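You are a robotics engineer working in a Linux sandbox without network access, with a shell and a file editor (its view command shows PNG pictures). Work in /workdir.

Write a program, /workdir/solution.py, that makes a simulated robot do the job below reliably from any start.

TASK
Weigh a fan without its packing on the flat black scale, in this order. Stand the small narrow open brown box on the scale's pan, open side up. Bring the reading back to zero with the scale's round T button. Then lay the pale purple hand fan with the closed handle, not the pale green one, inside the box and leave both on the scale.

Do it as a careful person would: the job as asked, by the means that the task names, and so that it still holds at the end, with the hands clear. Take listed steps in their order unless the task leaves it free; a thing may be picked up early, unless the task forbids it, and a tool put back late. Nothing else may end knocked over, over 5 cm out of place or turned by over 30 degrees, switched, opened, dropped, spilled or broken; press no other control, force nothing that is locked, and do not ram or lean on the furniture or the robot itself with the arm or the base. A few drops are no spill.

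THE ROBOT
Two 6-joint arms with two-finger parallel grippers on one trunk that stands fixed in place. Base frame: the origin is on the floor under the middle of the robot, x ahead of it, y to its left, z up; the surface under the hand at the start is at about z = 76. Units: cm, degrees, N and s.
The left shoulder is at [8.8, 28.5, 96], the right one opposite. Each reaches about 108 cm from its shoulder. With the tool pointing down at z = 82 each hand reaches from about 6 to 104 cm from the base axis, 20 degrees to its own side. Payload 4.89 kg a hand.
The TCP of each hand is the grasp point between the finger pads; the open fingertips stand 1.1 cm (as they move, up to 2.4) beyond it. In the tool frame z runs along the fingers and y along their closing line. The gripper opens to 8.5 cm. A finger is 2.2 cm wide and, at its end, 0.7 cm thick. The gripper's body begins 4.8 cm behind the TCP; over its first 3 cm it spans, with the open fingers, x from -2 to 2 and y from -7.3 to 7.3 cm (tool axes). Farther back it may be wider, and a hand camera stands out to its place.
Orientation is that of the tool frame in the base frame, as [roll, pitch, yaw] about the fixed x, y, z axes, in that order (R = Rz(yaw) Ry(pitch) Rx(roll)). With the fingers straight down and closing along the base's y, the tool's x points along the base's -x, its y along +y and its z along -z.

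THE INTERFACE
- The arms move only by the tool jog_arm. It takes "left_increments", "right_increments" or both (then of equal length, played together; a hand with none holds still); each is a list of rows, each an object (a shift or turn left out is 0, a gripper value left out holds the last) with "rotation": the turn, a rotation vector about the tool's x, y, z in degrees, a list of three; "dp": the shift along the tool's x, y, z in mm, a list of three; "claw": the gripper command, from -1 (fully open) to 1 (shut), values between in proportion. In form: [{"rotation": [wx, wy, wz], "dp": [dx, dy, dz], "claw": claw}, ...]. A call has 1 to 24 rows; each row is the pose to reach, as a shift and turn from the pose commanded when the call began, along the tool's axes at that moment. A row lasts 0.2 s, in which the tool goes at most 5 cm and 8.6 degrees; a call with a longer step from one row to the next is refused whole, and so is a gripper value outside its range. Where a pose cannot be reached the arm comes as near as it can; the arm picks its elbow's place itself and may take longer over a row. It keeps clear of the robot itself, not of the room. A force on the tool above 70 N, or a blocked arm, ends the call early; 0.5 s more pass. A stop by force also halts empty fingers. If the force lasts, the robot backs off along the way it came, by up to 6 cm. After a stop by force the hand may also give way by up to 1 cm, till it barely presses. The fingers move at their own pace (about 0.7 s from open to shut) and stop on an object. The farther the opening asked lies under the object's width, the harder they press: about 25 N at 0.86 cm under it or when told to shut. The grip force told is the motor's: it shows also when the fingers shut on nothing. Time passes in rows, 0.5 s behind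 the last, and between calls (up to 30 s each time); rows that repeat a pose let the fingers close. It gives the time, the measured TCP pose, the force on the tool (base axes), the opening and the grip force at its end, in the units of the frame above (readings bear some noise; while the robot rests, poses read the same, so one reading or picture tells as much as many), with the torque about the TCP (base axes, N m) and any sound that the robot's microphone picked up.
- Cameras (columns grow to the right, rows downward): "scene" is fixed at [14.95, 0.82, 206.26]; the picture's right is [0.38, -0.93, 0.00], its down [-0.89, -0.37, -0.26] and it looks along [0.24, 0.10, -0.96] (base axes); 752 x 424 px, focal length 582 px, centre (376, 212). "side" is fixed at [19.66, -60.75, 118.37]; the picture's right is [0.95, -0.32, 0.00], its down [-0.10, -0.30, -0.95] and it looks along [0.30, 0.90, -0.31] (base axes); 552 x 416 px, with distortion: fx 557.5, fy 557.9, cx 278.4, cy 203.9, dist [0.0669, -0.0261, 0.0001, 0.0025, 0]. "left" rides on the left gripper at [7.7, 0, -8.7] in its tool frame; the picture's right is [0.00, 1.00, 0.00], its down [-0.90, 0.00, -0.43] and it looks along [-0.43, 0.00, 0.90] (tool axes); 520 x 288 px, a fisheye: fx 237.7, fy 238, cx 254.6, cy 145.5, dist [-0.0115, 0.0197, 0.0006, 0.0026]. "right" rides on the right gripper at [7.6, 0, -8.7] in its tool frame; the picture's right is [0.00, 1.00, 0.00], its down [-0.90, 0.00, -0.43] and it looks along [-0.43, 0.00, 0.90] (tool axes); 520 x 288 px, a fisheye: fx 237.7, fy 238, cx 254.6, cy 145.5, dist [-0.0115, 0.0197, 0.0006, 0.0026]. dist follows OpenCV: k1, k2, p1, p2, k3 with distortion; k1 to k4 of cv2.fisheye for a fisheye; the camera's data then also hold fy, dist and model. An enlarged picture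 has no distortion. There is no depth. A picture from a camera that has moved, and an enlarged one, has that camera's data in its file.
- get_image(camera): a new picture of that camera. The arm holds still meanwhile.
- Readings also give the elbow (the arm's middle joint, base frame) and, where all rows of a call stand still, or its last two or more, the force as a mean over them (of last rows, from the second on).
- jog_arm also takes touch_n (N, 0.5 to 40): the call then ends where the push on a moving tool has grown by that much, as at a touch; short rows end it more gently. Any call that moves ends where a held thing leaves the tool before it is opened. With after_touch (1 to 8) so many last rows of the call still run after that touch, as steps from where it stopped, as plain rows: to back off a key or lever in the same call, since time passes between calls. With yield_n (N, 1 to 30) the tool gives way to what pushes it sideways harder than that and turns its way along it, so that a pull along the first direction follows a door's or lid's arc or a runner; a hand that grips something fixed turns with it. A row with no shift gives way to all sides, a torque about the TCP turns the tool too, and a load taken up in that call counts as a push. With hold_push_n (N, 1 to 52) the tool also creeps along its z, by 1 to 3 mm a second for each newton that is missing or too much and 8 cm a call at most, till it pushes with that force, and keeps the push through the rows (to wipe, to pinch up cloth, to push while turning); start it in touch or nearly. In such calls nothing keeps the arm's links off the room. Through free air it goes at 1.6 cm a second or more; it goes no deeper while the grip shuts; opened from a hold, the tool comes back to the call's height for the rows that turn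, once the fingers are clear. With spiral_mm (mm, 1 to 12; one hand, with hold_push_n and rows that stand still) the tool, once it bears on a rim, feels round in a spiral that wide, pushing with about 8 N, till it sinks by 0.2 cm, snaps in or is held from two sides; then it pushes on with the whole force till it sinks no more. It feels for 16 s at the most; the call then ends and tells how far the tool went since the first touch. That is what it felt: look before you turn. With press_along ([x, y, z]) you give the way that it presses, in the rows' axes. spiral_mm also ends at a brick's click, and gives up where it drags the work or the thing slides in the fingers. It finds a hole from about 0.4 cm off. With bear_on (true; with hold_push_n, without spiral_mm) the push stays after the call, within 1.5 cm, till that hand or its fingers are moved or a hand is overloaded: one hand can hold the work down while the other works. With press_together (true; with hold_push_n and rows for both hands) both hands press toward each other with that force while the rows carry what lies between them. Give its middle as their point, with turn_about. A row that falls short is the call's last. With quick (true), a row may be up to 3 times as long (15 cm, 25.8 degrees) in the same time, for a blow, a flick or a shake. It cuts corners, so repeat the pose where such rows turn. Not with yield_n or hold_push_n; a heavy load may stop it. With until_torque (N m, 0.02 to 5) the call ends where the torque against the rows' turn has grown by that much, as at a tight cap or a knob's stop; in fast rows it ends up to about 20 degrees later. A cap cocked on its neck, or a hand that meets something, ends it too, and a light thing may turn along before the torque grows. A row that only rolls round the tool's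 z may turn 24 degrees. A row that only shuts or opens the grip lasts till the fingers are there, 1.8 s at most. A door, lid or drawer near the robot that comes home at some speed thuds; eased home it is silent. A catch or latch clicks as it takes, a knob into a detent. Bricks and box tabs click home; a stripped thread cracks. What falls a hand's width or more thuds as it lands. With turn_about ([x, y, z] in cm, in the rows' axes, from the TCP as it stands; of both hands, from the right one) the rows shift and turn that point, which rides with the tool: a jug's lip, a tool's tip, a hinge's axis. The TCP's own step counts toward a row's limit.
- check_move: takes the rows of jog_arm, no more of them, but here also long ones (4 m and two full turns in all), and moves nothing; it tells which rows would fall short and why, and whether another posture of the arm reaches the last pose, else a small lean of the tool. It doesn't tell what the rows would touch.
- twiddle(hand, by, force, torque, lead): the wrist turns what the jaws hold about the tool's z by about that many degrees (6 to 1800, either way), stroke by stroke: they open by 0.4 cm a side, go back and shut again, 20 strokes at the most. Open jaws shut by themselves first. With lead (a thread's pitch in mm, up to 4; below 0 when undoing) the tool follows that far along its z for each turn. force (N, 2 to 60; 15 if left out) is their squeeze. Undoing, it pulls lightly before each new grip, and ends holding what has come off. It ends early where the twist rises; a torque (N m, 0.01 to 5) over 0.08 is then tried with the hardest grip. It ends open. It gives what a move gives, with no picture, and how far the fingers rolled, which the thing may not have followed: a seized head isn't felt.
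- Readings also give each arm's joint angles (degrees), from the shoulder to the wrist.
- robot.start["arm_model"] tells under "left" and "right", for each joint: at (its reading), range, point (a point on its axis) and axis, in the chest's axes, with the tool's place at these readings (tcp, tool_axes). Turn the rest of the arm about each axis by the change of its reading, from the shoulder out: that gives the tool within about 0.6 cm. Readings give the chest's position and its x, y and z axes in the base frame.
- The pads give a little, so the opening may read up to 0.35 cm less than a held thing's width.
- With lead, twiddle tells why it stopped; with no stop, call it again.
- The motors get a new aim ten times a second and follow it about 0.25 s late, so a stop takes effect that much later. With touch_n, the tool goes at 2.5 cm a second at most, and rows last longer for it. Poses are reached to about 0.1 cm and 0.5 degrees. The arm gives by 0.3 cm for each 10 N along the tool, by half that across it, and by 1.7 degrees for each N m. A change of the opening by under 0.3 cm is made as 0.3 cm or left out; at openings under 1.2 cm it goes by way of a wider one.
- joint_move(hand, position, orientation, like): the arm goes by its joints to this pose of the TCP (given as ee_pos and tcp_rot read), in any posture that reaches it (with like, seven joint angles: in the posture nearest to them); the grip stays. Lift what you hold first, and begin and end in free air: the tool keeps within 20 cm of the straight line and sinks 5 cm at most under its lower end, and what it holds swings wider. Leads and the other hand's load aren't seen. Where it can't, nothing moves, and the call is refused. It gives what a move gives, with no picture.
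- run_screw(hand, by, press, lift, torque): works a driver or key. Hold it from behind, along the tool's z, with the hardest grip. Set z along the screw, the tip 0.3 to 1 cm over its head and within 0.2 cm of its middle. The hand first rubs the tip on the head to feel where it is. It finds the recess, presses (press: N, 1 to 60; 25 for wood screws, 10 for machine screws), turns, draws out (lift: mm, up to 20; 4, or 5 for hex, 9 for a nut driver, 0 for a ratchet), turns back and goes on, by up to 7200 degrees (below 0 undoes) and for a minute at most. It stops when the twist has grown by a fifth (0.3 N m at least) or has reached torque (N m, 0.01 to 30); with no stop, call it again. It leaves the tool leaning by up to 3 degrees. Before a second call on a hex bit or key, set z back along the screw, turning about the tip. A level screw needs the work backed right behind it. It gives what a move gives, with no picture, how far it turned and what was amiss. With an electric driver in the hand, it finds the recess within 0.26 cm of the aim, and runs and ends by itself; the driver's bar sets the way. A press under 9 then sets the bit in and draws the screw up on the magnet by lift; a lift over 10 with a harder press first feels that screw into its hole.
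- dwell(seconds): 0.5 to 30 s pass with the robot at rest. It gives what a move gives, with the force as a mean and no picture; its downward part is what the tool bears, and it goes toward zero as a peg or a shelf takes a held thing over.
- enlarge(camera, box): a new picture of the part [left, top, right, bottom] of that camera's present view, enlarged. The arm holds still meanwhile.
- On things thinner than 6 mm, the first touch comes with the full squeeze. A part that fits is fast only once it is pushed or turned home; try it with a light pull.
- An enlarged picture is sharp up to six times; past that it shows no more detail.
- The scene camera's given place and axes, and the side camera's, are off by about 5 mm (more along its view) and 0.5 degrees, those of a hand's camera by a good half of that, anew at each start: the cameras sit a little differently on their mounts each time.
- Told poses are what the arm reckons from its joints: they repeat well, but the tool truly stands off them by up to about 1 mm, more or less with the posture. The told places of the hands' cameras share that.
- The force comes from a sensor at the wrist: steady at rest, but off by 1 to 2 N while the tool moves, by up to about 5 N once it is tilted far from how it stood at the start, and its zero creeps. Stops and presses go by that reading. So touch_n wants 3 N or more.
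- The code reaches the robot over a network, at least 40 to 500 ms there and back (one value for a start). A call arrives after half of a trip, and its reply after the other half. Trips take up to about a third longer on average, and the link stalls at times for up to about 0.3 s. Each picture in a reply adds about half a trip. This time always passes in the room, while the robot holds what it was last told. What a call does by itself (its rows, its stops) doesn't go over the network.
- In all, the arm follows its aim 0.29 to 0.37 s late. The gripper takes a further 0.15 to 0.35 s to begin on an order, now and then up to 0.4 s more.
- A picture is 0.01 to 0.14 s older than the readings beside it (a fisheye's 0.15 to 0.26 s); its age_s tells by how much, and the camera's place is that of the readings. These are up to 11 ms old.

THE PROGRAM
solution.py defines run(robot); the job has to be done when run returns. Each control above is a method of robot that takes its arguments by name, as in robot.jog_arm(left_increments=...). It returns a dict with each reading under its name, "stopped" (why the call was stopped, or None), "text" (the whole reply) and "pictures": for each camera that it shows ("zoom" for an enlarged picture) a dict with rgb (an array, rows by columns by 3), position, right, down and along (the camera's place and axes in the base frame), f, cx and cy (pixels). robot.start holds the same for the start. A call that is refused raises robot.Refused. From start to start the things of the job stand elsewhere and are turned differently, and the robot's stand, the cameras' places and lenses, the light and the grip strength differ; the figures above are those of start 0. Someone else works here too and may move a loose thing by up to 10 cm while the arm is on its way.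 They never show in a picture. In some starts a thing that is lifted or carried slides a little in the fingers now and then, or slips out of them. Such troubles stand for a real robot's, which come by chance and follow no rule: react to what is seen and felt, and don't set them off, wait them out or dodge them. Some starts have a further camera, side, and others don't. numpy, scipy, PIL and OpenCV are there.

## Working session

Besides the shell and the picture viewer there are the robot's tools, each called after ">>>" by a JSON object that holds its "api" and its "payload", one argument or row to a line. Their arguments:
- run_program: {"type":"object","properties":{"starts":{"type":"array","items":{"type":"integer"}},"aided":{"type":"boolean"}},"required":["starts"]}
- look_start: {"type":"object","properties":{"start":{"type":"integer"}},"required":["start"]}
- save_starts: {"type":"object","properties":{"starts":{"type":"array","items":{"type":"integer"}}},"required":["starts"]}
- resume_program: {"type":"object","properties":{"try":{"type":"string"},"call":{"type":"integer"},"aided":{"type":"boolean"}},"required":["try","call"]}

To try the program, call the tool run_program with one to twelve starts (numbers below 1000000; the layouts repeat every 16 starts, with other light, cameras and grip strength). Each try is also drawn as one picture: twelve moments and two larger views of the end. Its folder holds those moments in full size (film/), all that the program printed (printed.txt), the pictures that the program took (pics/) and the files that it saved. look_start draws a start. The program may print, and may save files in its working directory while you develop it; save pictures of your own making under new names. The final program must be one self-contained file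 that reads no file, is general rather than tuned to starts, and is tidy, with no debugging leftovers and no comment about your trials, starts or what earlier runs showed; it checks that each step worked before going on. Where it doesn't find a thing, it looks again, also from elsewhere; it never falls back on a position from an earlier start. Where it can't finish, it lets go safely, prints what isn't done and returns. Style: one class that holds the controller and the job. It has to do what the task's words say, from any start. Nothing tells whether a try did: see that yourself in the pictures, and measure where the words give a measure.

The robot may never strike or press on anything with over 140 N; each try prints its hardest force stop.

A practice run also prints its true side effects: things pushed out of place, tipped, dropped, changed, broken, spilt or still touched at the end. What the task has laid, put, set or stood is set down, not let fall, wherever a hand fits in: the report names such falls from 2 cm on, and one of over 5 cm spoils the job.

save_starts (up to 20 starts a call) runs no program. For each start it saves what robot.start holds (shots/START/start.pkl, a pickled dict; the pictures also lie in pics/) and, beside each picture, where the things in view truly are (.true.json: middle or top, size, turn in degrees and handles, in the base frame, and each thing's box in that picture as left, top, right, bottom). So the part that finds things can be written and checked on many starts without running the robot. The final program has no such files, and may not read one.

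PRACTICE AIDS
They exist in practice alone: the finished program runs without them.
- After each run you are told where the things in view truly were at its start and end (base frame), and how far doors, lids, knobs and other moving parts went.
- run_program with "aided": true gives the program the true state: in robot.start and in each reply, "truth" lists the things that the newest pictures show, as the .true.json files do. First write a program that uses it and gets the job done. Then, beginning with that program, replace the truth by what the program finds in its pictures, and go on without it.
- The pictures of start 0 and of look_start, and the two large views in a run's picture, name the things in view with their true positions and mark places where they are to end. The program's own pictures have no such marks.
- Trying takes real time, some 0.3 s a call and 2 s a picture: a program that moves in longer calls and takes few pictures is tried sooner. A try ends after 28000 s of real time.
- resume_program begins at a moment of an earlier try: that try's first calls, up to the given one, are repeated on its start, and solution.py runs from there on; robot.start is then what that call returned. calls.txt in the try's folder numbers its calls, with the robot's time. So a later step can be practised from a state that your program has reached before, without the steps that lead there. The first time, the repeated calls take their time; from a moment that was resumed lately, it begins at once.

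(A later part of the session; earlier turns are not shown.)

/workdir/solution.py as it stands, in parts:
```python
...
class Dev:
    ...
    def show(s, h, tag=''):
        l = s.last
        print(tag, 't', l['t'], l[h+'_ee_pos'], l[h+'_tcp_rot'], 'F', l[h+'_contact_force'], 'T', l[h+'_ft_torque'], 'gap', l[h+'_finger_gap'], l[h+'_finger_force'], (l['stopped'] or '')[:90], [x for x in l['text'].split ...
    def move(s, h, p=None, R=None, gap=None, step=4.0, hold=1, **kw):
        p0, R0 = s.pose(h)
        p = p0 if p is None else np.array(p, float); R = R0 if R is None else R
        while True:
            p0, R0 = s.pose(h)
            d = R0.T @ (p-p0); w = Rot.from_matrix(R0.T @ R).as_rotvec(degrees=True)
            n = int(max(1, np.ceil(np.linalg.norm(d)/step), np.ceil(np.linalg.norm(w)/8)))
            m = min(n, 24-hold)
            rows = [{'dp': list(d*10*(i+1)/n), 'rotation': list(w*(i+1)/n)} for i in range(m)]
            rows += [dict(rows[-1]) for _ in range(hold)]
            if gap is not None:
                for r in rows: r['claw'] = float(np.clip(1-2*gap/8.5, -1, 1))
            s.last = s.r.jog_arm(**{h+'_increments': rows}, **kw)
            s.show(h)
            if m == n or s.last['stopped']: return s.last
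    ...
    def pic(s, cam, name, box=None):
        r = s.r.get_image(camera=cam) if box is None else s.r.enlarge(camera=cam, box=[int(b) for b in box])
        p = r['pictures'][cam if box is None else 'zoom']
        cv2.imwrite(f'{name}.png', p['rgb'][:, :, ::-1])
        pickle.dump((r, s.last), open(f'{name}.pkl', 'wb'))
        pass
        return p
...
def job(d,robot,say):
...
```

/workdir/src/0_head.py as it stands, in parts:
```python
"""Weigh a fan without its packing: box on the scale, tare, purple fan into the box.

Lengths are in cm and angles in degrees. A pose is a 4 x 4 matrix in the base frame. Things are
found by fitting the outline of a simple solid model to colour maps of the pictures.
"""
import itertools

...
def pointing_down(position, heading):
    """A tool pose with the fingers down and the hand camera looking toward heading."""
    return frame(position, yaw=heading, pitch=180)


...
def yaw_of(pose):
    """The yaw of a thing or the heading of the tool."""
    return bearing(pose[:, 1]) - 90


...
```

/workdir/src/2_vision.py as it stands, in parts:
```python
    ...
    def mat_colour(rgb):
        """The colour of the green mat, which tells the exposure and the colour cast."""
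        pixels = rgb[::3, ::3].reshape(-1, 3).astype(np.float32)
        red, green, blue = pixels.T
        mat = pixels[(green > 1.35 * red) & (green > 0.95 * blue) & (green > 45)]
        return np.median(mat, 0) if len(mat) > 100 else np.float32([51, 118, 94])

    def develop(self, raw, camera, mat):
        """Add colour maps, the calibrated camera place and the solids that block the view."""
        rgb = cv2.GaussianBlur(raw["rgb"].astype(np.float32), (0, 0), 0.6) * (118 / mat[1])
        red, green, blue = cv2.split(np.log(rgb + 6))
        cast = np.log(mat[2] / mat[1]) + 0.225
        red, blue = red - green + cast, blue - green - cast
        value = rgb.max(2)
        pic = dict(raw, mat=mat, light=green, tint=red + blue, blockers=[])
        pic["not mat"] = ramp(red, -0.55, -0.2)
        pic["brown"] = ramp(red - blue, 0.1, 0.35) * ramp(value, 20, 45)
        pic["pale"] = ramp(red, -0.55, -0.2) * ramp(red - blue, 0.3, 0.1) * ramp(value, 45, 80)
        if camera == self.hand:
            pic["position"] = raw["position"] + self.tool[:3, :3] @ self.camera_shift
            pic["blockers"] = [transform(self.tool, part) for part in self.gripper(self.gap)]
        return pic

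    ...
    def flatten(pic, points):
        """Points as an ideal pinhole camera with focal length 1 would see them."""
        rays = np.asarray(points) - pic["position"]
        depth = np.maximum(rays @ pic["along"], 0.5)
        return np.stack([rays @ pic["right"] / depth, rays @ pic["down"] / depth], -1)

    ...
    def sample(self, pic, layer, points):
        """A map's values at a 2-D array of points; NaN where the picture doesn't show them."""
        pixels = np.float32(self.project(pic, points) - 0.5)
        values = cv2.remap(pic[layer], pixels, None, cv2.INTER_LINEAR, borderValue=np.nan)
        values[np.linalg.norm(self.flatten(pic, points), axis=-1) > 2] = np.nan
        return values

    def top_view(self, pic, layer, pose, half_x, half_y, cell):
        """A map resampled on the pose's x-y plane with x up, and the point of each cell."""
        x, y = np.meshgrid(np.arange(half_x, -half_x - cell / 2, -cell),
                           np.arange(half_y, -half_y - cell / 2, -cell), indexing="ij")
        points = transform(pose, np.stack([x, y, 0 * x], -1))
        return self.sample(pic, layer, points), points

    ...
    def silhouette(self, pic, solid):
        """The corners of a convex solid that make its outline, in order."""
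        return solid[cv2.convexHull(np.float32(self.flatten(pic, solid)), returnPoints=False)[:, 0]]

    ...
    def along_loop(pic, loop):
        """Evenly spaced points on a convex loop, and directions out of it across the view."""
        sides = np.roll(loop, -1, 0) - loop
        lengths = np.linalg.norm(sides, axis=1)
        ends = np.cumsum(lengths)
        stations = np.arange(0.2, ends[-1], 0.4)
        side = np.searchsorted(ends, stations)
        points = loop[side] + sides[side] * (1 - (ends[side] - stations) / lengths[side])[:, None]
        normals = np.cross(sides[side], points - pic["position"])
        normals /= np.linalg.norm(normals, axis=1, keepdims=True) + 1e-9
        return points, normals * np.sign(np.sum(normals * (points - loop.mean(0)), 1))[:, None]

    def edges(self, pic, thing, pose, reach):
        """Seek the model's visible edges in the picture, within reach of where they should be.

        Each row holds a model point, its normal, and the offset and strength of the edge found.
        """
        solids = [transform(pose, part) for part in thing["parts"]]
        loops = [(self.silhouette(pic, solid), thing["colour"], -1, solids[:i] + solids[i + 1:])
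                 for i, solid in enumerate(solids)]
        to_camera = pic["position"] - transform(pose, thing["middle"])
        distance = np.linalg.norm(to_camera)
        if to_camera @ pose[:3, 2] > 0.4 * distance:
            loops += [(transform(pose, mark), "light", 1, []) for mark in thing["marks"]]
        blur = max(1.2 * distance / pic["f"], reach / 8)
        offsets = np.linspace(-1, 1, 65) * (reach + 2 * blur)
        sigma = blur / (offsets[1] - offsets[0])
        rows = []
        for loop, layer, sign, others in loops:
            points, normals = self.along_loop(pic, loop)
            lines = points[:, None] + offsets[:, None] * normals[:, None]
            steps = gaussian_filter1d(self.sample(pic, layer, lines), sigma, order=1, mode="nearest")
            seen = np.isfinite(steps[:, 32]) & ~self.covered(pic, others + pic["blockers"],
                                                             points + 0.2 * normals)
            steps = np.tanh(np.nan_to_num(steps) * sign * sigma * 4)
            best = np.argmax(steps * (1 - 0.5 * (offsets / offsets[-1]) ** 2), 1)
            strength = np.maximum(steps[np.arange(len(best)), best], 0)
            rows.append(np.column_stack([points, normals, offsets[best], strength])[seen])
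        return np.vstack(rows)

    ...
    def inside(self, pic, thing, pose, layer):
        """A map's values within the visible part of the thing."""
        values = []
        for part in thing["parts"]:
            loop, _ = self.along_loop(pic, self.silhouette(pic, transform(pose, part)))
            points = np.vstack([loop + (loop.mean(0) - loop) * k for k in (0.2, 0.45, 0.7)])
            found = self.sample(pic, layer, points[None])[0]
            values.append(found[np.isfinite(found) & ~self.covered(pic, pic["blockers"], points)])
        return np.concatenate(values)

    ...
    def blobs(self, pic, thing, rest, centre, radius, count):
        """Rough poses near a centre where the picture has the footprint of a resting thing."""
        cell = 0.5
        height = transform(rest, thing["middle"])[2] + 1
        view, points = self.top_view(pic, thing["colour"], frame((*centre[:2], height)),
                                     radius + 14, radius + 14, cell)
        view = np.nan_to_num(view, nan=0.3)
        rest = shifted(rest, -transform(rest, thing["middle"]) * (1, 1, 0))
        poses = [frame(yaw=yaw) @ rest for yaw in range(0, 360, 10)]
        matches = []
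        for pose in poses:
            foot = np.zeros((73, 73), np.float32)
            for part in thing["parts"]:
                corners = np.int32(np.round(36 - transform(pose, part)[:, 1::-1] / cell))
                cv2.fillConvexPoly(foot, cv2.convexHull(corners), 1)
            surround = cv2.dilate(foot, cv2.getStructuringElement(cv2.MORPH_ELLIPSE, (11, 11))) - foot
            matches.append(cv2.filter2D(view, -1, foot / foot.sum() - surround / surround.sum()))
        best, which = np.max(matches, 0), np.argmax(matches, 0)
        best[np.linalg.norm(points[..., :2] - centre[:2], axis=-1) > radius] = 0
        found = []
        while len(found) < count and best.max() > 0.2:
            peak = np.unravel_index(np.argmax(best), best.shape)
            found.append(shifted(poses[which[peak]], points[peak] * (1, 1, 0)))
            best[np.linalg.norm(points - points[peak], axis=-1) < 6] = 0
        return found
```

View /workdir/view/a.png

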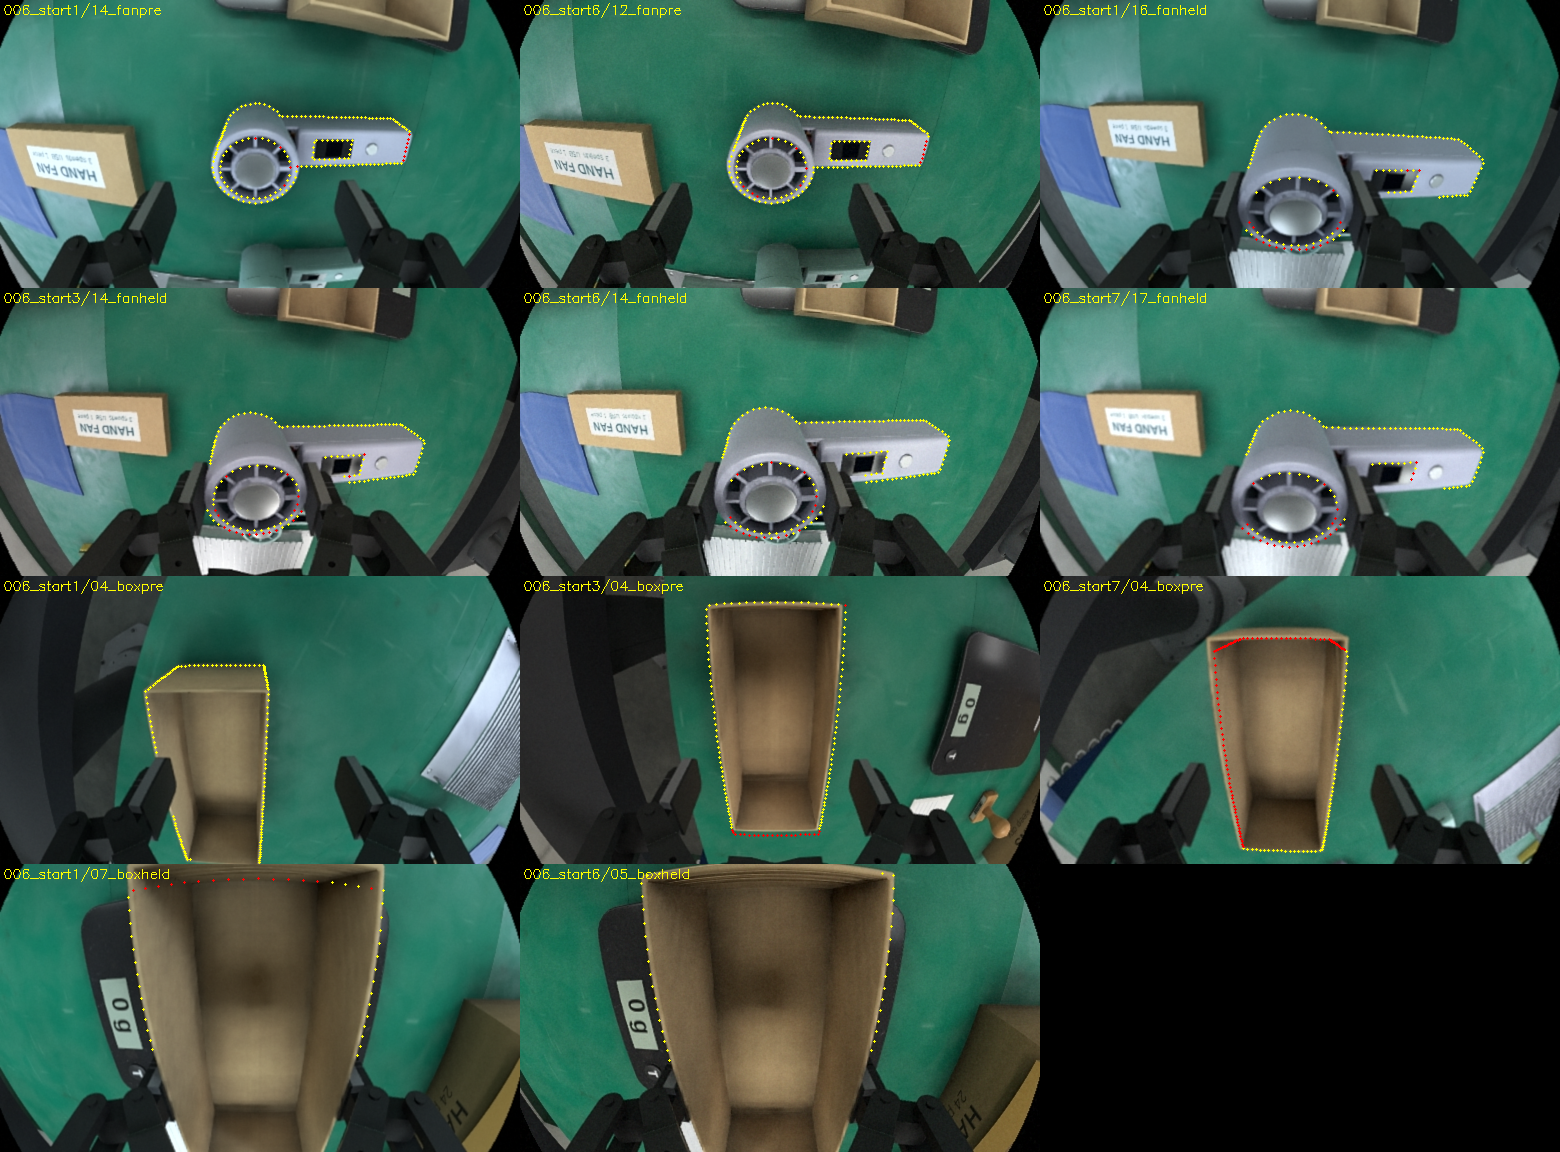

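```bash
cd /workdir; mkdir -p old; cp -r src old/src1; cat > main.py <<'E'
"""Weigh a fan without its packing: box on the scale, tare, purple fan into the box.

Lengths are in cm and angles in degrees. A pose is a 4 x 4 matrix in the base frame. Things are
found by fitting the outline of a simple solid model to colour maps of the pictures. A step whose
check fails raises RuntimeError; the job is then taken up again from what the cameras show.
"""
import cv2
import numpy as np
from numpy.linalg import inv, norm
from scipy.ndimage import gaussian_filter1d
from scipy.spatial.transform import Rotation


def frame(position=(0, 0, 0), yaw=0.0, pitch=0.0, roll=0.0):
    pose = np.eye(4)
    pose[:3, :3] = Rotation.from_euler("xyz", [roll, pitch, yaw], degrees=True).as_matrix()
    pose[:3, 3] = position
    return pose


def turned(rotation_vector):
    pose = np.eye(4)
    pose[:3, :3] = Rotation.from_rotvec(rotation_vector, degrees=True).as_matrix()
    return pose


def turn_of(pose):
    return Rotation.from_matrix(pose[:3, :3]).as_rotvec(degrees=True)


def pointing_down(position, heading):
    """A tool pose with the fingers down and the hand camera looking toward heading."""
    return frame(position, yaw=heading, pitch=180)


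def raised(pose, height):
    return frame((0, 0, height)) @ pose


def at_height(pose, z):
    return raised(pose, z - pose[2, 3])


def transform(pose, points):
    return np.asarray(points, float) @ pose[:3, :3].T + pose[:3, 3]


def yaw_of(pose):
    """The yaw of a thing or the heading of the tool."""
    return np.degrees(np.arctan2(-pose[0, 1], pose[1, 1]))


def tilt_of(pose):
    return np.degrees(np.arccos(np.clip(pose[2, 2], -1, 1)))


def wrap(angle):
    return (angle + 180) % 360 - 180


def close(a, b, distance, angle):
    return norm(a[:3, 3] - b[:3, 3]) < distance and norm(turn_of(inv(a) @ b)) < angle


def ramp(value, low, high):
    return np.clip((value - low) / (high - low), 0, 1)


def rectangle(x, y):
    return np.array([[x[0], y[0]], [x[1], y[0]], [x[1], y[1]], [x[0], y[1]]], float)


def circle(radius):
    angles = np.radians(np.arange(0, 360, 15))
    return radius * np.stack([np.cos(angles), np.sin(angles)], 1)


def prism(shape, *heights):
    return np.array([[x, y, z] for z in heights for x, y in np.reshape(shape, (-1, 2))])


# The robot and its bench.
HAND, IDLE_HAND = "left", "right"
PARKED = (42, -48, 112)
EASY_HEADING = -45
OPEN = 8.5
BENCH_Z = 76.0
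BENCH_MIDDLE = (55, 5)
LOOK_Z = BENCH_Z + 30
LOOKOUTS = [(55, 5), (45, 30), (45, -20), (70, 20)]
ATTEMPTS = 8

# The things. Each has its origin on its underside and its x along its length: toward the back
# of the scale, and from the fan's head to its handle. Parts are convex, marks are the borders of
# dark patches on the top, and fill is the share of the outline that shows the thing's colour.
BOX_HEIGHT, BOX_FLOOR = 7.0, 0.4
BOX = {
    "name": "box", "colour": "brown", "fill": 0.9, "middle": (0, 0, 3.5),
    "parts": [prism(rectangle((-8.8, 8.8), (-3.7, 3.7)), 0, BOX_HEIGHT)], "marks": [],
    "grip": pointing_down((0, 0, 5), 0), "width": 7.35, "squeeze": 0.75,
}
FAN = {
    "name": "purple fan", "colour": "pale", "fill": 0.6, "middle": (5.05, 0, 2.5),
    "parts": [np.vstack([prism(circle(2.6), 0), prism(circle(2.68), 6.1)]),
              prism(rectangle((2, 12.8), (-1.45, 1.45)), 0, 3.3)],
    "marks": [prism(circle(2.2), 6.2), prism(rectangle((4.3, 7.3), (-0.8, 0.8)), 3.4)],
    "grip": pointing_down((0, 0, 5.8), 90), "width": 5.4, "squeeze": 1.1,
}
SCALE_HEIGHT = 1.8
SCALE = {
    "name": "scale", "colour": "grey", "fill": 0.8, "middle": (0, 0, 1),
    "parts": [prism(rectangle((-9, 9), (-6.5, 6.5))[:, None] + circle(2), 0.3, SCALE_HEIGHT)],
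    "marks": [],
}
PAN = frame((1.8, 0, SCALE_HEIGHT))
DISPLAY = frame((-8.6, 0, SCALE_HEIGHT))
BUTTON_HEIGHT = 0.3
STACK = [SCALE, BOX, FAN]
HALF_TURN = frame(yaw=180)


class FanWeigher:
    """The controller and the job."""

    def __init__(self, robot):
        self.robot = robot
        self.reading = robot.start
        self.camera_shift = None
        self.view = None
        self.seen = {}
        self.held = None
        self.in_hand = None
        self.tared = False

    # ---------------------------------------------------------------- moving

    def tool(self, hand=HAND):
        roll, pitch, yaw = self.reading[f"{hand}_tcp_rot"]
        return frame(self.reading[f"{hand}_ee_pos"], yaw, pitch, roll)

    def gap(self):
        return self.reading[f"{HAND}_finger_gap"]

    @staticmethod
    def fingertips(gap):
        """How far the fingertips stand beyond the TCP."""
        return np.interp(gap, [0, 3, 5.4, 7.4, OPEN], [2.35, 2.3, 2.05, 1.55, 1.1])

    def gripper(self):
        """Convex solids that enclose the fingers and their links."""
        tip, y = self.fingertips(self.gap()), self.gap() / 2
        finger = prism(rectangle((-1.1, 1.1), (y, y + 1.4)), tip, tip - 3.8)
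        links = np.vstack([prism(rectangle((-2, 2), (y, y + 3.1)), tip - 3.8),
                           prism(rectangle((-2, 2), (0, 7.3)), -8)])
        return [transform(self.tool(), part * (1, side, 1))
                for part in (finger, links) for side in (1, -1)]

    @staticmethod
    def wrist(tool):
        return wrap(yaw_of(tool) - EASY_HEADING)

    def handier(self, pose, tool_in_pose=np.eye(4)):
        """The pose or its half turn, whichever suits the wrist better."""
        return min(pose, pose @ HALF_TURN, key=lambda p: abs(self.wrist(p @ tool_in_pose)))

    def jog(self, rows, hand=HAND, **options):
        """Play rows, and keep track of what is held."""
        self.reading = self.robot.jog_arm(**{f"{hand}_increments": rows}, **options)
        if self.held:
            name = self.held["name"]
            self.seen[name] = self.tool() @ self.in_hand
            if "left the tool" in (self.reading["stopped"] or "") \
                    or self.gap() < self.held["width"] - 0.45:
                self.held = None
                raise RuntimeError(f"the {name} slipped out of the fingers")

    def fingers(self, gap):
        self.jog([{"claw": 1 - 2 * min(gap, OPEN) / OPEN}] * 3)

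    def move(self, goal, step=4.0, touch=None, hand=HAND):
        """Go straight to a pose. False if a touch of so many newtons ended the move."""
        start = self.tool(hand)
        shift = goal[:3, 3] - start[:3, 3]
        swing = self.wrist(goal) - self.wrist(start)
        lean = turn_of(inv(frame(yaw=swing) @ start) @ goal)
        count = int(max(norm(shift) / step, (abs(swing) + norm(lean)) / 7.5)) + 1
        path = [frame(start[:3, 3] + shift * k, swing * k) @ turned(turn_of(start)) @ turned(lean * k)
                for k in np.arange(1, count + 1) / count] + [goal] * 2
        for first in range(0, len(path), 24):
            steps = [inv(self.tool(hand)) @ pose for pose in path[first:first + 24]]
            rows = [{"dp": (s[:3, 3] * 10).tolist(), "rotation": turn_of(s).tolist()} for s in steps]
            self.jog(rows, hand, **({"touch_n": touch} if touch else {}))
            if self.reading["stopped"]:
                if touch:
                    return False
                raise RuntimeError(self.reading["stopped"])
        if not close(self.tool(hand), goal, 1, 3):
            raise RuntimeError("the arm fell short of its goal")
        return True

    def travel(self, goal, z=LOOK_Z):
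        """Go up to a height, across, and down to a pose."""
        for pose in (at_height(self.tool(), z), at_height(goal, z), goal):
            if not close(self.tool(), pose, 0.5, 2):
                self.move(pose)

    def lower(self, contact, force=4, step=0.3):
        """Creep down to a touch, and return how far above the expected pose it came."""
        for _ in range(4):
            before = self.tool()
            if self.move(raised(contact, -0.8), step, force):
                raise RuntimeError("nothing was felt where a surface should be")
            early = self.tool()[2, 3] - contact[2, 3]
            if early < 0.5 or close(before, self.tool(), 0.4, 5):
                break
        return early

    # ---------------------------------------------------------------- pictures

    def picture(self, camera=HAND):
        raw = self.robot.get_image(camera=camera)["pictures"][camera]
        self.view = self.develop(raw, camera, self.mat_colour(raw["rgb"]))
        return self.view

    def enlarged(self, centre, radius):
        """The part of the last picture around a point."""
        pixels = np.clip(self.project(self.view, prism(circle(radius), 0) + centre),
                         0, self.view["rgb"].shape[1::-1])
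        box = [int(v) for v in (*pixels.min(0), *pixels.max(0))]
        raw = self.robot.enlarge(camera=self.view["camera"], box=box)["pictures"]["zoom"]
        return self.develop(raw, self.view["camera"], self.view["mat"])

    @staticmethod
    def mat_colour(rgb):
        """The colour of the green mat, which tells the exposure and the colour cast."""
        pixels = rgb[::3, ::3].reshape(-1, 3).astype(np.float32)
        red, green, blue = pixels.T
        mat = pixels[(green > 1.35 * red) & (green > 0.95 * blue) & (green > 45)]
        return np.median(mat, 0) if len(mat) > 100 else np.float32([51, 118, 94])

    def develop(self, raw, camera, mat):
        """Add colour maps, the calibrated camera place and the solids that block the view."""
        rgb = cv2.GaussianBlur(raw["rgb"].astype(np.float32), (0, 0), 0.6) * (118 / mat[1])
        red, green, blue = cv2.split(np.log(rgb + 6))
        cast = np.log(mat[2] / mat[1]) + 0.225
        red, blue = red - green + cast, blue - green - cast
        value = rgb.max(2)
        pic = dict(raw, camera=camera, mat=mat, light=green, tint=red + blue, blockers=[])
        pic["not mat"] = ramp(red, -0.55, -0.2)
        pic["brown"] = ramp(red - blue, 0.1, 0.35) * ramp(value, 20, 45)
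        pic["grey"] = pic["not mat"] * (1 - ramp(pic["brown"], 0.5, 1))
        pic["pale"] = pic["not mat"] * ramp(red - blue, 0.3, 0.1) * ramp(value, 45, 80)
        if camera == HAND:
            pic["blockers"] = self.gripper()
            if self.camera_shift is not None:
                pic["position"] = raw["position"] + self.tool()[:3, :3] @ self.camera_shift
        return pic

    @staticmethod
    def flatten(pic, points):
        """Points as an ideal pinhole camera with focal length 1 would see them."""
        rays = np.asarray(points) - pic["position"]
        depth = np.maximum(rays @ pic["along"], 0.5)
        return np.stack([rays @ pic["right"] / depth, rays @ pic["down"] / depth], -1)

    def project(self, pic, points):
        flat = self.flatten(pic, points)
        if pic.get("model") == "fisheye":
            radius = norm(flat, axis=-1, keepdims=True) + 1e-9
            angle = np.arctan(radius)
            flat = flat / radius * angle * np.polyval([*pic["dist"][::-1], 1], angle ** 2)
        return flat * [pic["f"], pic.get("fy", pic["f"])] + [pic["cx"], pic["cy"]]

    def sample(self, pic, layer, points):
        """A map's values at a 2-D array of points; NaN where the picture doesn't show them."""
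        pixels = np.float32(self.project(pic, points) - 0.5)
        values = cv2.remap(pic[layer], pixels, None, cv2.INTER_LINEAR, borderValue=np.nan)
        values[norm(self.flatten(pic, points), axis=-1) > 2] = np.nan
        return values

    def top_view(self, pic, layer, pose, half_x, half_y, cell):
        """A map resampled on the pose's x-y plane with x up, and the point of each cell."""
        x, y = np.meshgrid(np.arange(half_x, -half_x - cell / 2, -cell),
                           np.arange(half_y, -half_y - cell / 2, -cell), indexing="ij")
        points = transform(pose, np.stack([x, y, 0 * x], -1))
        return self.sample(pic, layer, points), points

    # ---------------------------------------------------------------- fitting models

    def silhouette(self, pic, solid):
        """The corners of a convex solid that make its outline, in order."""
        return solid[cv2.convexHull(np.float32(self.flatten(pic, solid)), returnPoints=False)[:, 0]]

    def hidden(self, pic, thing, points, own_parts=()):
        """Which points lie behind the gripper, other parts or the things that go on top."""
        solids = [*own_parts, *pic["blockers"]]
        for other in reversed(STACK):
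            if other is thing:
                break
            if other["name"] in self.seen:
                solids += [transform(self.seen[other["name"]], part) for part in other["parts"]]
        result = np.zeros(len(points), bool)
        for solid in solids:
            rays = self.silhouette(pic, solid) - pic["position"]
            result |= ((points - pic["position"]) @ np.cross(rays, np.roll(rays, -1, 0)).T > 0).all(1)
        return result

    @staticmethod
    def along_loop(pic, loop):
        """Evenly spaced points on a convex loop, and directions out of it across the view."""
        sides = np.roll(loop, -1, 0) - loop
        lengths = norm(sides, axis=1)
        ends = np.cumsum(lengths)
        stations = np.arange(0.2, ends[-1], 0.4)
        side = np.searchsorted(ends, stations)
        points = loop[side] + sides[side] * (1 - (ends[side] - stations) / lengths[side])[:, None]
        normals = np.cross(sides[side], points - pic["position"])
        normals /= norm(normals, axis=1, keepdims=True) + 1e-9
        return points, normals * np.sign(np.sum(normals * (points - loop.mean(0)), 1))[:, None]

    def edges(self, pic, thing, pose, reach):
        """Seek the model's visible edges in the picture, within reach of where they should be.

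        Each row holds a model point, its normal, and the offset and strength of the edge found.
        """
        solids = [transform(pose, part) for part in thing["parts"]]
        loops = [(self.silhouette(pic, solid), thing["colour"], -1, solids[:i] + solids[i + 1:])
                 for i, solid in enumerate(solids)]
        to_camera = pic["position"] - transform(pose, thing["middle"])
        if to_camera @ pose[:3, 2] > 0.4 * norm(to_camera):
            loops += [(transform(pose, mark), "light", 1, []) for mark in thing["marks"]]
        blur = max(1.2 * norm(to_camera) / pic["f"], reach / 8)
        offsets = np.linspace(-1, 1, 65) * (reach + 2 * blur)
        sigma = blur / (offsets[1] - offsets[0])
        rows = []
        for loop, layer, sign, others in loops:
            points, normals = self.along_loop(pic, loop)
            lines = self.sample(pic, layer, points[:, None] + offsets[:, None] * normals[:, None])
            steps = gaussian_filter1d(lines, sigma, order=1, mode="nearest")
            steps = np.tanh(np.nan_to_num(steps) * sign * sigma * 4)
            best = np.argmax(steps * (1 - 0.5 * (offsets / offsets[-1]) ** 2), 1)
            strength = np.maximum(steps[np.arange(len(best)), best], 0)
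            visible = ~self.hidden(pic, thing, points + 0.2 * normals, others)
            rows.append(np.column_stack([points, normals, offsets[best], strength])[visible])
        return np.vstack(rows)

    def fit(self, pics, thing, pose, ways=(0, 1, 5), reach=2.5):
        """Move a pose onto the thing's edges. Ways 0 to 2 are shifts, 3 to 5 turns (x, y, z)."""
        ways = list(ways)
        damping = np.diag(np.array([0.02, 0.02, 0.02, 0.5, 0.5, 0.5])[ways])
        for within in np.maximum(reach * 0.75 ** np.arange(12), 0.3):
            rows = np.vstack([self.edges(pic, thing, pose, within) for pic in pics])
            middle = transform(pose, thing["middle"])
            normals, offsets, strength = rows[:, 3:6], rows[:, 6], rows[:, 7]
            slopes = np.hstack([normals, np.cross(rows[:, :3] - middle, normals)])[:, ways]
            change = np.zeros(6)
            for spread in (0.6, 0.35, 0.2):
                misses = (offsets - slopes @ change[ways]) / max(spread * within, 0.1)
                weighted = slopes.T * strength ** 2 / (1 + misses ** 2)
                change[ways] = np.linalg.solve(weighted @ slopes + damping, weighted @ offsets)
            pose = frame(middle + change[:3]) @ turned(np.degrees(change[3:])) @ frame(-middle) @ pose
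        return pose

    def inside(self, pic, thing, pose, layer):
        """A map's values within the visible part of the thing."""
        values = []
        for part in thing["parts"]:
            loop, _ = self.along_loop(pic, self.silhouette(pic, transform(pose, part)))
            points = np.vstack([loop + (loop.mean(0) - loop) * k for k in (0.2, 0.45, 0.7)])
            values.append(self.sample(pic, layer, points[None])[0][~self.hidden(pic, thing, points)])
        return np.nan_to_num(np.concatenate(values))

    def support(self, pics, thing, pose):
        """How well the pictures bear a pose out, from 0 to 1: edges in place, the right colour."""
        scores = []
        for pic in pics:
            slack = 0.12 + 0.8 * norm(pose[:3, 3] - pic["position"]) / pic["f"]
            rows = self.edges(pic, thing, pose, 2 * slack)
            score = np.sum((abs(rows[:, 6]) < slack) & (rows[:, 7] > 0.3)) / max(len(rows), 60)
            fill = self.inside(pic, thing, pose, thing["colour"])
            score *= ramp(fill.sum() / max(len(fill), 1), thing["fill"] - 0.4, thing["fill"])
            if thing is FAN and score > 0:
                purple = np.median(self.inside(pic, thing, pose, "tint")[fill >= 0.9 * fill.max()])
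                score *= ramp(purple, -0.1, -0.02)
            scores.append(score)
        return np.mean(scores)

    def blobs(self, pic, thing, rest, centre, radius):
        """Rough poses near a centre where the picture has the footprint of a resting thing."""
        cell = 0.5
        middle = transform(rest, thing["middle"])
        view, points = self.top_view(pic, thing["colour"], frame((*centre[:2], middle[2] + 1)),
                                     radius + 14, radius + 14, cell)
        view = np.nan_to_num(view, nan=0.3)
        poses = [frame(yaw=yaw) @ frame(middle * (-1, -1, 0)) @ rest for yaw in range(0, 360, 10)]
        matches = []
        for pose in poses:
            foot = np.zeros((73, 73), np.float32)
            for part in thing["parts"]:
                corners = np.int32(np.round(36 - transform(pose, part)[:, 1::-1] / cell))
                cv2.fillConvexPoly(foot, cv2.convexHull(corners), 1)
            around = cv2.dilate(foot, cv2.getStructuringElement(cv2.MORPH_ELLIPSE, (11, 11))) - foot
            matches.append(cv2.filter2D(view, -1, foot / foot.sum() - around / around.sum()))
        best, which = np.max(matches, 0), np.argmax(matches, 0)
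        best[norm(points[..., :2] - centre[:2], axis=-1) > radius] = 0
        for _ in range(4):
            peak = np.unravel_index(np.argmax(best), best.shape)
            for index in (which[peak], which[peak] - len(poses) // 2):
                yield frame(points[peak] * (1, 1, 0)) @ poses[index]
            best[norm(points - points[peak], axis=-1) < 8] = 0

    # ---------------------------------------------------------------- finding things

    def ground(self, point):
        """The height of the scale or the bench under a point."""
        on_scale = "scale" in self.seen and \
            all(abs(transform(inv(self.seen["scale"]), point)[:2]) < (11, 8.5))
        return BENCH_Z + SCALE_HEIGHT * on_scale

    def search(self, pics, thing, centre, radius):
        """Likely poses of the thing near a centre with their support, the best first."""
        exact = pics[0]["camera"] == HAND and self.camera_shift is not None
        found = []
        for pose in self.blobs(pics[0], thing, frame((0, 0, BENCH_Z)), centre, radius):
            if thing is not SCALE:
                pose = at_height(pose, self.ground(transform(pose, thing["middle"])))
            pose = self.fit(pics, thing, pose)
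            if not exact:
                nearer = self.fit(pics, thing, pose, (0, 1, 2, 5), 0.6)
                pose = nearer if close(nearer, pose, 3, 10) else pose
            found.append((self.support(pics, thing, pose), pose))
        return sorted(found, key=lambda item: -item[0])

    def leads(self, thing):
        """Where to look: at the last sight of a thing, then wherever wider views suggest it."""
        if thing["name"] in self.seen:
            yield self.seen[thing["name"]]
        for lookout in [None, *LOOKOUTS]:
            if lookout:
                self.travel(pointing_down((*lookout, LOOK_Z + 10), 0))
            pic = self.picture(HAND if lookout else "scene")
            for score, pose in self.search([pic], thing, BENCH_MIDDLE, 60)[:3]:
                if score > 0.45:
                    yield pose

    def locate(self, thing):
        """Find a thing and measure its pose from above."""
        for lead in self.leads(thing):
            middle = transform(lead, thing["middle"])
            self.travel(pointing_down((*middle[:2], LOOK_Z), yaw_of(self.tool())))
            score, pose = self.search([self.picture()], thing, middle, 12)[0]
            if score > 0.7:
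                self.seen[thing["name"]] = pose
                return pose
        raise RuntimeError(f"the {thing['name']} wasn't found")

    def confirm(self, pic, thing):
        """Refine a thing's pose in a new picture; it has to be where it was seen."""
        before = self.seen[thing["name"]]
        pose = self.fit([pic], thing, before, reach=1.2)
        if self.support([pic], thing, pose) < 0.55 or not close(pose, before, 0.7, 4):
            raise RuntimeError(f"the {thing['name']} isn't where it was seen")
        self.seen[thing["name"]] = pose
        return pose

    def calibrate(self):
        """Find the hand camera's true place on its mount from two views of the scale."""
        scale = at_height(self.locate(SCALE), BENCH_Z)
        equations, places = [], []
        for heading in (EASY_HEADING + 50, EASY_HEADING - 50):
            self.move(pointing_down(scale[:3, 3] + (0, 0, 26), heading))
            self.picture()
            pic = self.enlarged(scale[:3, 3], 16)
            pose = self.fit([pic], SCALE, scale, (0, 1, 2, 5))
            if self.support([pic], SCALE, pose) < 0.7:
                raise RuntimeError("the scale doesn't show clearly")
            equations.append(np.hstack([-self.tool()[:3, :3], np.eye(3, 2)]))
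            places.append(pose[:3, 3] - (0, 0, BENCH_Z))
        shift = np.linalg.lstsq(np.vstack(equations), np.hstack(places), rcond=None)[0][:3]
        if norm(shift) > 2.5:
            raise RuntimeError("two views of the scale disagree")
        self.camera_shift = shift

    def find_button(self, scale):
        """How well a white T shows beside the display of a scale at this pose, and where."""
        cell = 0.04
        row = raised(scale @ DISPLAY, BUTTON_HEIGHT)
        view, points = self.top_view(self.enlarged(row[:3, 3], 9), "light", row, 2, 8, cell)
        letter = np.zeros((33, 33), np.float32)
        letter[4:9, 6:27] = letter[4:29, 14:19] = 1
        match = cv2.matchTemplate(np.nan_to_num(view), cv2.GaussianBlur(letter, (0, 0), 1.5),
                                  cv2.TM_CCOEFF_NORMED)
        _, score, _, (column, line) = cv2.minMaxLoc(match)
        return score, points[line + 16, column + 16]

    def locate_scale(self):
        """The scale's pose and the top of its T button, which also tells front from back."""
        outline = self.locate(SCALE)
        for scale in sorted((outline, outline @ HALF_TURN), key=lambda pose: -pose[0, 0]):
            score, button = self.find_button(scale)
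            if score > 0.65:
                self.seen["scale"] = scale
                return scale, button
        raise RuntimeError("the T button wasn't found")

    def reads_zero(self):
        """Whether the display shows just one digit before the unit, with a zero's tall hole."""
        display = self.seen["scale"] @ DISPLAY
        self.picture()
        view, _ = self.top_view(self.enlarged(display[:3, 3], 5), "light", display, 1, 2.7, 0.025)
        view = np.exp(np.nan_to_num(view))
        ink = np.uint8(view < (np.percentile(view, 2) + np.percentile(view, 75)) / 2)
        contours, tree = cv2.findContours(ink, cv2.RETR_CCOMP, cv2.CHAIN_APPROX_SIMPLE)
        boxes = [cv2.boundingRect(contour) for contour in contours]
        glyphs = sorted((box, tree[0, i, 2]) for i, box in enumerate(boxes)
                        if tree[0, i, 3] < 0 and box[2] > 8 and 35 < box[3] < 75)
        if len(glyphs) < 2:
            raise RuntimeError("the display can't be read")
        digit, hole = glyphs[0]
        return len(glyphs) == 2 and hole >= 0 and boxes[hole][3] > 0.5 * digit[3]

    # ---------------------------------------------------------------- handling

    def pick(self, thing):
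        """Grip a thing that has just been located, after a last look from close by."""
        self.fingers(OPEN)
        self.travel(raised(self.handier(self.seen[thing["name"]] @ thing["grip"]), 7))
        pose = self.confirm(self.picture(), thing)
        grip = self.handier(pose @ thing["grip"])
        self.move(raised(grip, 4))
        if not self.move(grip, 0.5, touch=4):
            raise RuntimeError(f"the fingers met something on their way to the {thing['name']}")
        self.fingers(thing["width"] - thing["squeeze"])
        if abs(self.gap() - thing["width"]) > 0.4:
            raise RuntimeError(f"the fingers didn't close on the {thing['name']}")
        self.held, self.in_hand = thing, inv(grip) @ pose

    def release(self, margin):
        """Open the fingers by a margin and draw them out upward."""
        self.held = None
        self.fingers(self.gap() + margin)
        self.move(raised(self.tool(), 5), 0.6)
        self.fingers(OPEN)

    def fan_in_hand(self, pic):
        """Measure how the fan hangs; gives the tool's pose over a level frame right under it."""
        fan = self.fit([pic], FAN, self.seen["purple fan"], range(6), 2)
        if self.support([pic], FAN, fan) < 0.55 or tilt_of(fan) > 13:
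            raise RuntimeError("the fan has slid too far in the fingers")
        self.seen["purple fan"], self.in_hand = fan, inv(self.tool()) @ fan
        lowest = transform(fan, np.vstack(FAN["parts"]))[:, 2].min()
        return inv(frame((*transform(fan, (0, 0, 3))[:2], lowest), yaw_of(fan))) @ self.tool()

    def let_go(self):
        """Get the hand empty and clear of everything."""
        if not self.held:
            self.release(1)
        self.move(at_height(self.tool(), LOOK_Z))

    # ---------------------------------------------------------------- the job

    def prepare(self):
        if self.camera_shift is None:
            self.move(at_height(self.tool(IDLE_HAND), PARKED[2]), hand=IDLE_HAND)
            self.move(pointing_down(PARKED, 0), hand=IDLE_HAND)
            self.calibrate()
            self.locate_scale()

    def box_on_pan(self):
        box = inv(self.seen["scale"] @ PAN) @ self.seen["box"]
        return norm(box[:3, 3]) < 2.2 and tilt_of(box) < 6 and abs(box[0, 0]) < 0.3

    def fan_in_box(self):
        fan = transform(inv(self.seen["box"]) @ self.seen["purple fan"], np.vstack(FAN["parts"]))
        return bool(np.all(abs(fan) < BOX["parts"][0].max(0) + 0.5))

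    def stand_box(self):
        self.locate(BOX)
        if self.box_on_pan():
            return
        self.pick(BOX)
        scale = self.seen["scale"]
        goal = self.handier(scale @ PAN @ frame(yaw=90) @ BOX["grip"])
        above = raised(goal, 6.5)
        self.travel(frame(-20 * scale[:3, 0]) @ above, above[2, 3])
        self.move(above)
        if self.lower(goal) > 3.5:
            raise RuntimeError("the box met something above the pan")
        self.release(OPEN)
        self.locate(BOX)
        self.locate_scale()
        if not self.box_on_pan():
            raise RuntimeError("the box doesn't stand squarely on the pan")

    def tare(self):
        scale, button = self.locate_scale()
        if self.tared and self.reads_zero():
            return
        press = self.handier(pointing_down(button + (0, 0, self.fingertips(0)), yaw_of(scale)))
        self.travel(raised(press, 8))
        self.confirm(self.picture(), SCALE)
        self.fingers(0)
        self.move(raised(press, 1.5))
        self.lower(press, force=6, step=0.15)
        self.move(raised(press, 10))
        self.fingers(OPEN)
        if not self.reads_zero():
            raise RuntimeError("the reading didn't go back to zero")
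        self.tared = True

    def lay_fan(self):
        box = self.locate(BOX)
        self.locate(FAN)
        self.pick(FAN)
        carry_z = box[2, 3] + BOX_HEIGHT + 3.5 + FAN["grip"][2, 3]
        self.move(at_height(self.tool(), carry_z))
        head = frame((-FAN["middle"][0], 0, BOX_FLOOR))
        hold = head @ self.fan_in_hand(self.picture())
        self.travel(at_height(self.handier(box, hold) @ hold, carry_z), carry_z)
        hold = head @ self.fan_in_hand(self.picture())
        box = self.handier(self.confirm(self.view, BOX), hold)
        self.move(raised(box @ hold, BOX_HEIGHT + 1))
        if not self.move(raised(box @ hold, 3.2), 0.5, touch=4):
            raise RuntimeError("the fan met the rim of the box")
        # With the handle against its end of the box there is room for a finger behind the head.
        goal = box @ frame((1, 0, 0)) @ hold
        self.move(raised(goal, 3.2), 0.3)
        if self.lower(goal) > 1.2:
            raise RuntimeError("the fan didn't reach the floor of the box")
        self.release(0.45)

    def check(self):
        self.locate(FAN)
        self.locate(BOX)
        self.locate_scale()
        if not (self.box_on_pan() and self.fan_in_box()) or self.reads_zero():
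            raise RuntimeError("the scale doesn't bear the box with the fan inside")

    def run(self):
        steps = [("find the scale", self.prepare),
                 ("stand the box on the pan", self.stand_box),
                 ("bring the reading to zero", self.tare),
                 ("lay the purple fan in the box", self.lay_fan),
                 ("check the result", self.check)]
        for _ in range(ATTEMPTS):
            pending = list(steps)
            try:
                while pending:
                    pending[0][1]()
                    pending.pop(0)
                print("Done: the purple fan lies in the box on the tared scale.")
                return
            except (RuntimeError, self.robot.Refused) as trouble:
                print(f"Trying to {pending[0][0]}: {trouble}.")
                self.let_go()
        print("Not done:", "; ".join(name for name, _ in pending) + ".")


def run(robot):
    FanWeigher(robot).run()
E
cat > wrap_dev.py <<'E'


# ---- development wrapper
import pickle as _pk, time as _tm, sys as _sys
class _Proxy:
    def __init__(s, r):
        s.r=r; s.start=r.start; s.Refused=r.Refused; s.rec=[('start',{},r.start)]; s.log=open('log.txt','w'); s.truth=None; s.hook=None
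    def say(s,*a): print(*a,file=s.log); s.log.flush()
    def __getattr__(s,name):
        def call(**kw):
            if s.hook: s.hook(s,name,kw)
            r=getattr(s.r,name)(**kw); s.rec.append((name,kw,r))
            if 'left_ee_pos' in r:
                s.say(len(s.rec)-1,name,'t',r['t'],r['left_ee_pos'],r['left_tcp_rot'],'F',r['left_contact_force'],'gap',r['left_finger_gap'],(r['stopped'] or '')[:80],[x for x in r['text'].split('\n') if x.startswith('heard')] or '')
            else:
                tr=[(t['name'][-5:],t['centre'],t['yaw'],t['tilt']) for t in r.get('truth') or [] if t['name'] in('fan box','finished fan','bench scale') and 'centre' in t and t['centre'][1]<70]
                s.say(len(s.rec)-1,name,kw,tr if tr!=s.truth else ''); s.truth=tr
            return r
        return call
def _fmt(x):
    if isinstance(x,np.ndarray) and x.shape==(4,4): return '<%.2f %.2f %.2f y%.1f t%.0f>'%(*x[:3,3],yaw_of(x),tilt_of(x))
    if isinstance(x,np.ndarray): return str(np.round(x,2))
    if isinstance(x,dict): return x.get('name','pic')
    if isinstance(x,(list,tuple)): return '['+' '.join(_fmt(y) for y in x[:3])+']'
    if isinstance(x,(float,np.floating)): return '%.2f'%x
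    return str(x)
def _trace(name):
    f=getattr(FanWeigher,name)
    def g(self,*a,**k):
        t=_tm.process_time()
        try: r=f(self,*a,**k)
        except RuntimeError as e:
            self.robot.say('   !!',name,_fmt(a),e); raise
        extra=''
        if name=='calibrate': extra=_fmt(self.camera_shift)
        if name=='confirm': extra=_fmt(self.support([a[0]],a[1],r))
        if name=='fan_in_hand': extra=_fmt([self.support([a[0]],FAN,self.seen['purple fan']),self.seen['purple fan']])
        self.robot.say('   >>',name,_fmt(a),'->',_fmt(r),extra,'%.1fs'%(_tm.process_time()-t)); return r
    setattr(FanWeigher,name,g)
for _n in 'search locate confirm calibrate find_button reads_zero lower fan_in_hand pick free_spot set_aside'.split():
    if hasattr(FanWeigher,_n): _trace(_n)
_HOOK=None
def run(robot):
    p=_Proxy(robot); w=FanWeigher(p); p.w=w; p.hook=_HOOK
    try: w.run()
    finally:
        _pk.dump(p.rec,open('rec.pkl','wb')); print('t',w.reading['t'],len(p.rec),'calls')
E
cat main.py wrap_dev.py > solution.py; python -c "import solution"; wc -l main.py; df -h /workdir | tail -1
```

```text
660 main.py
/dev/vda        252G  2.0G   80G   3% /
```

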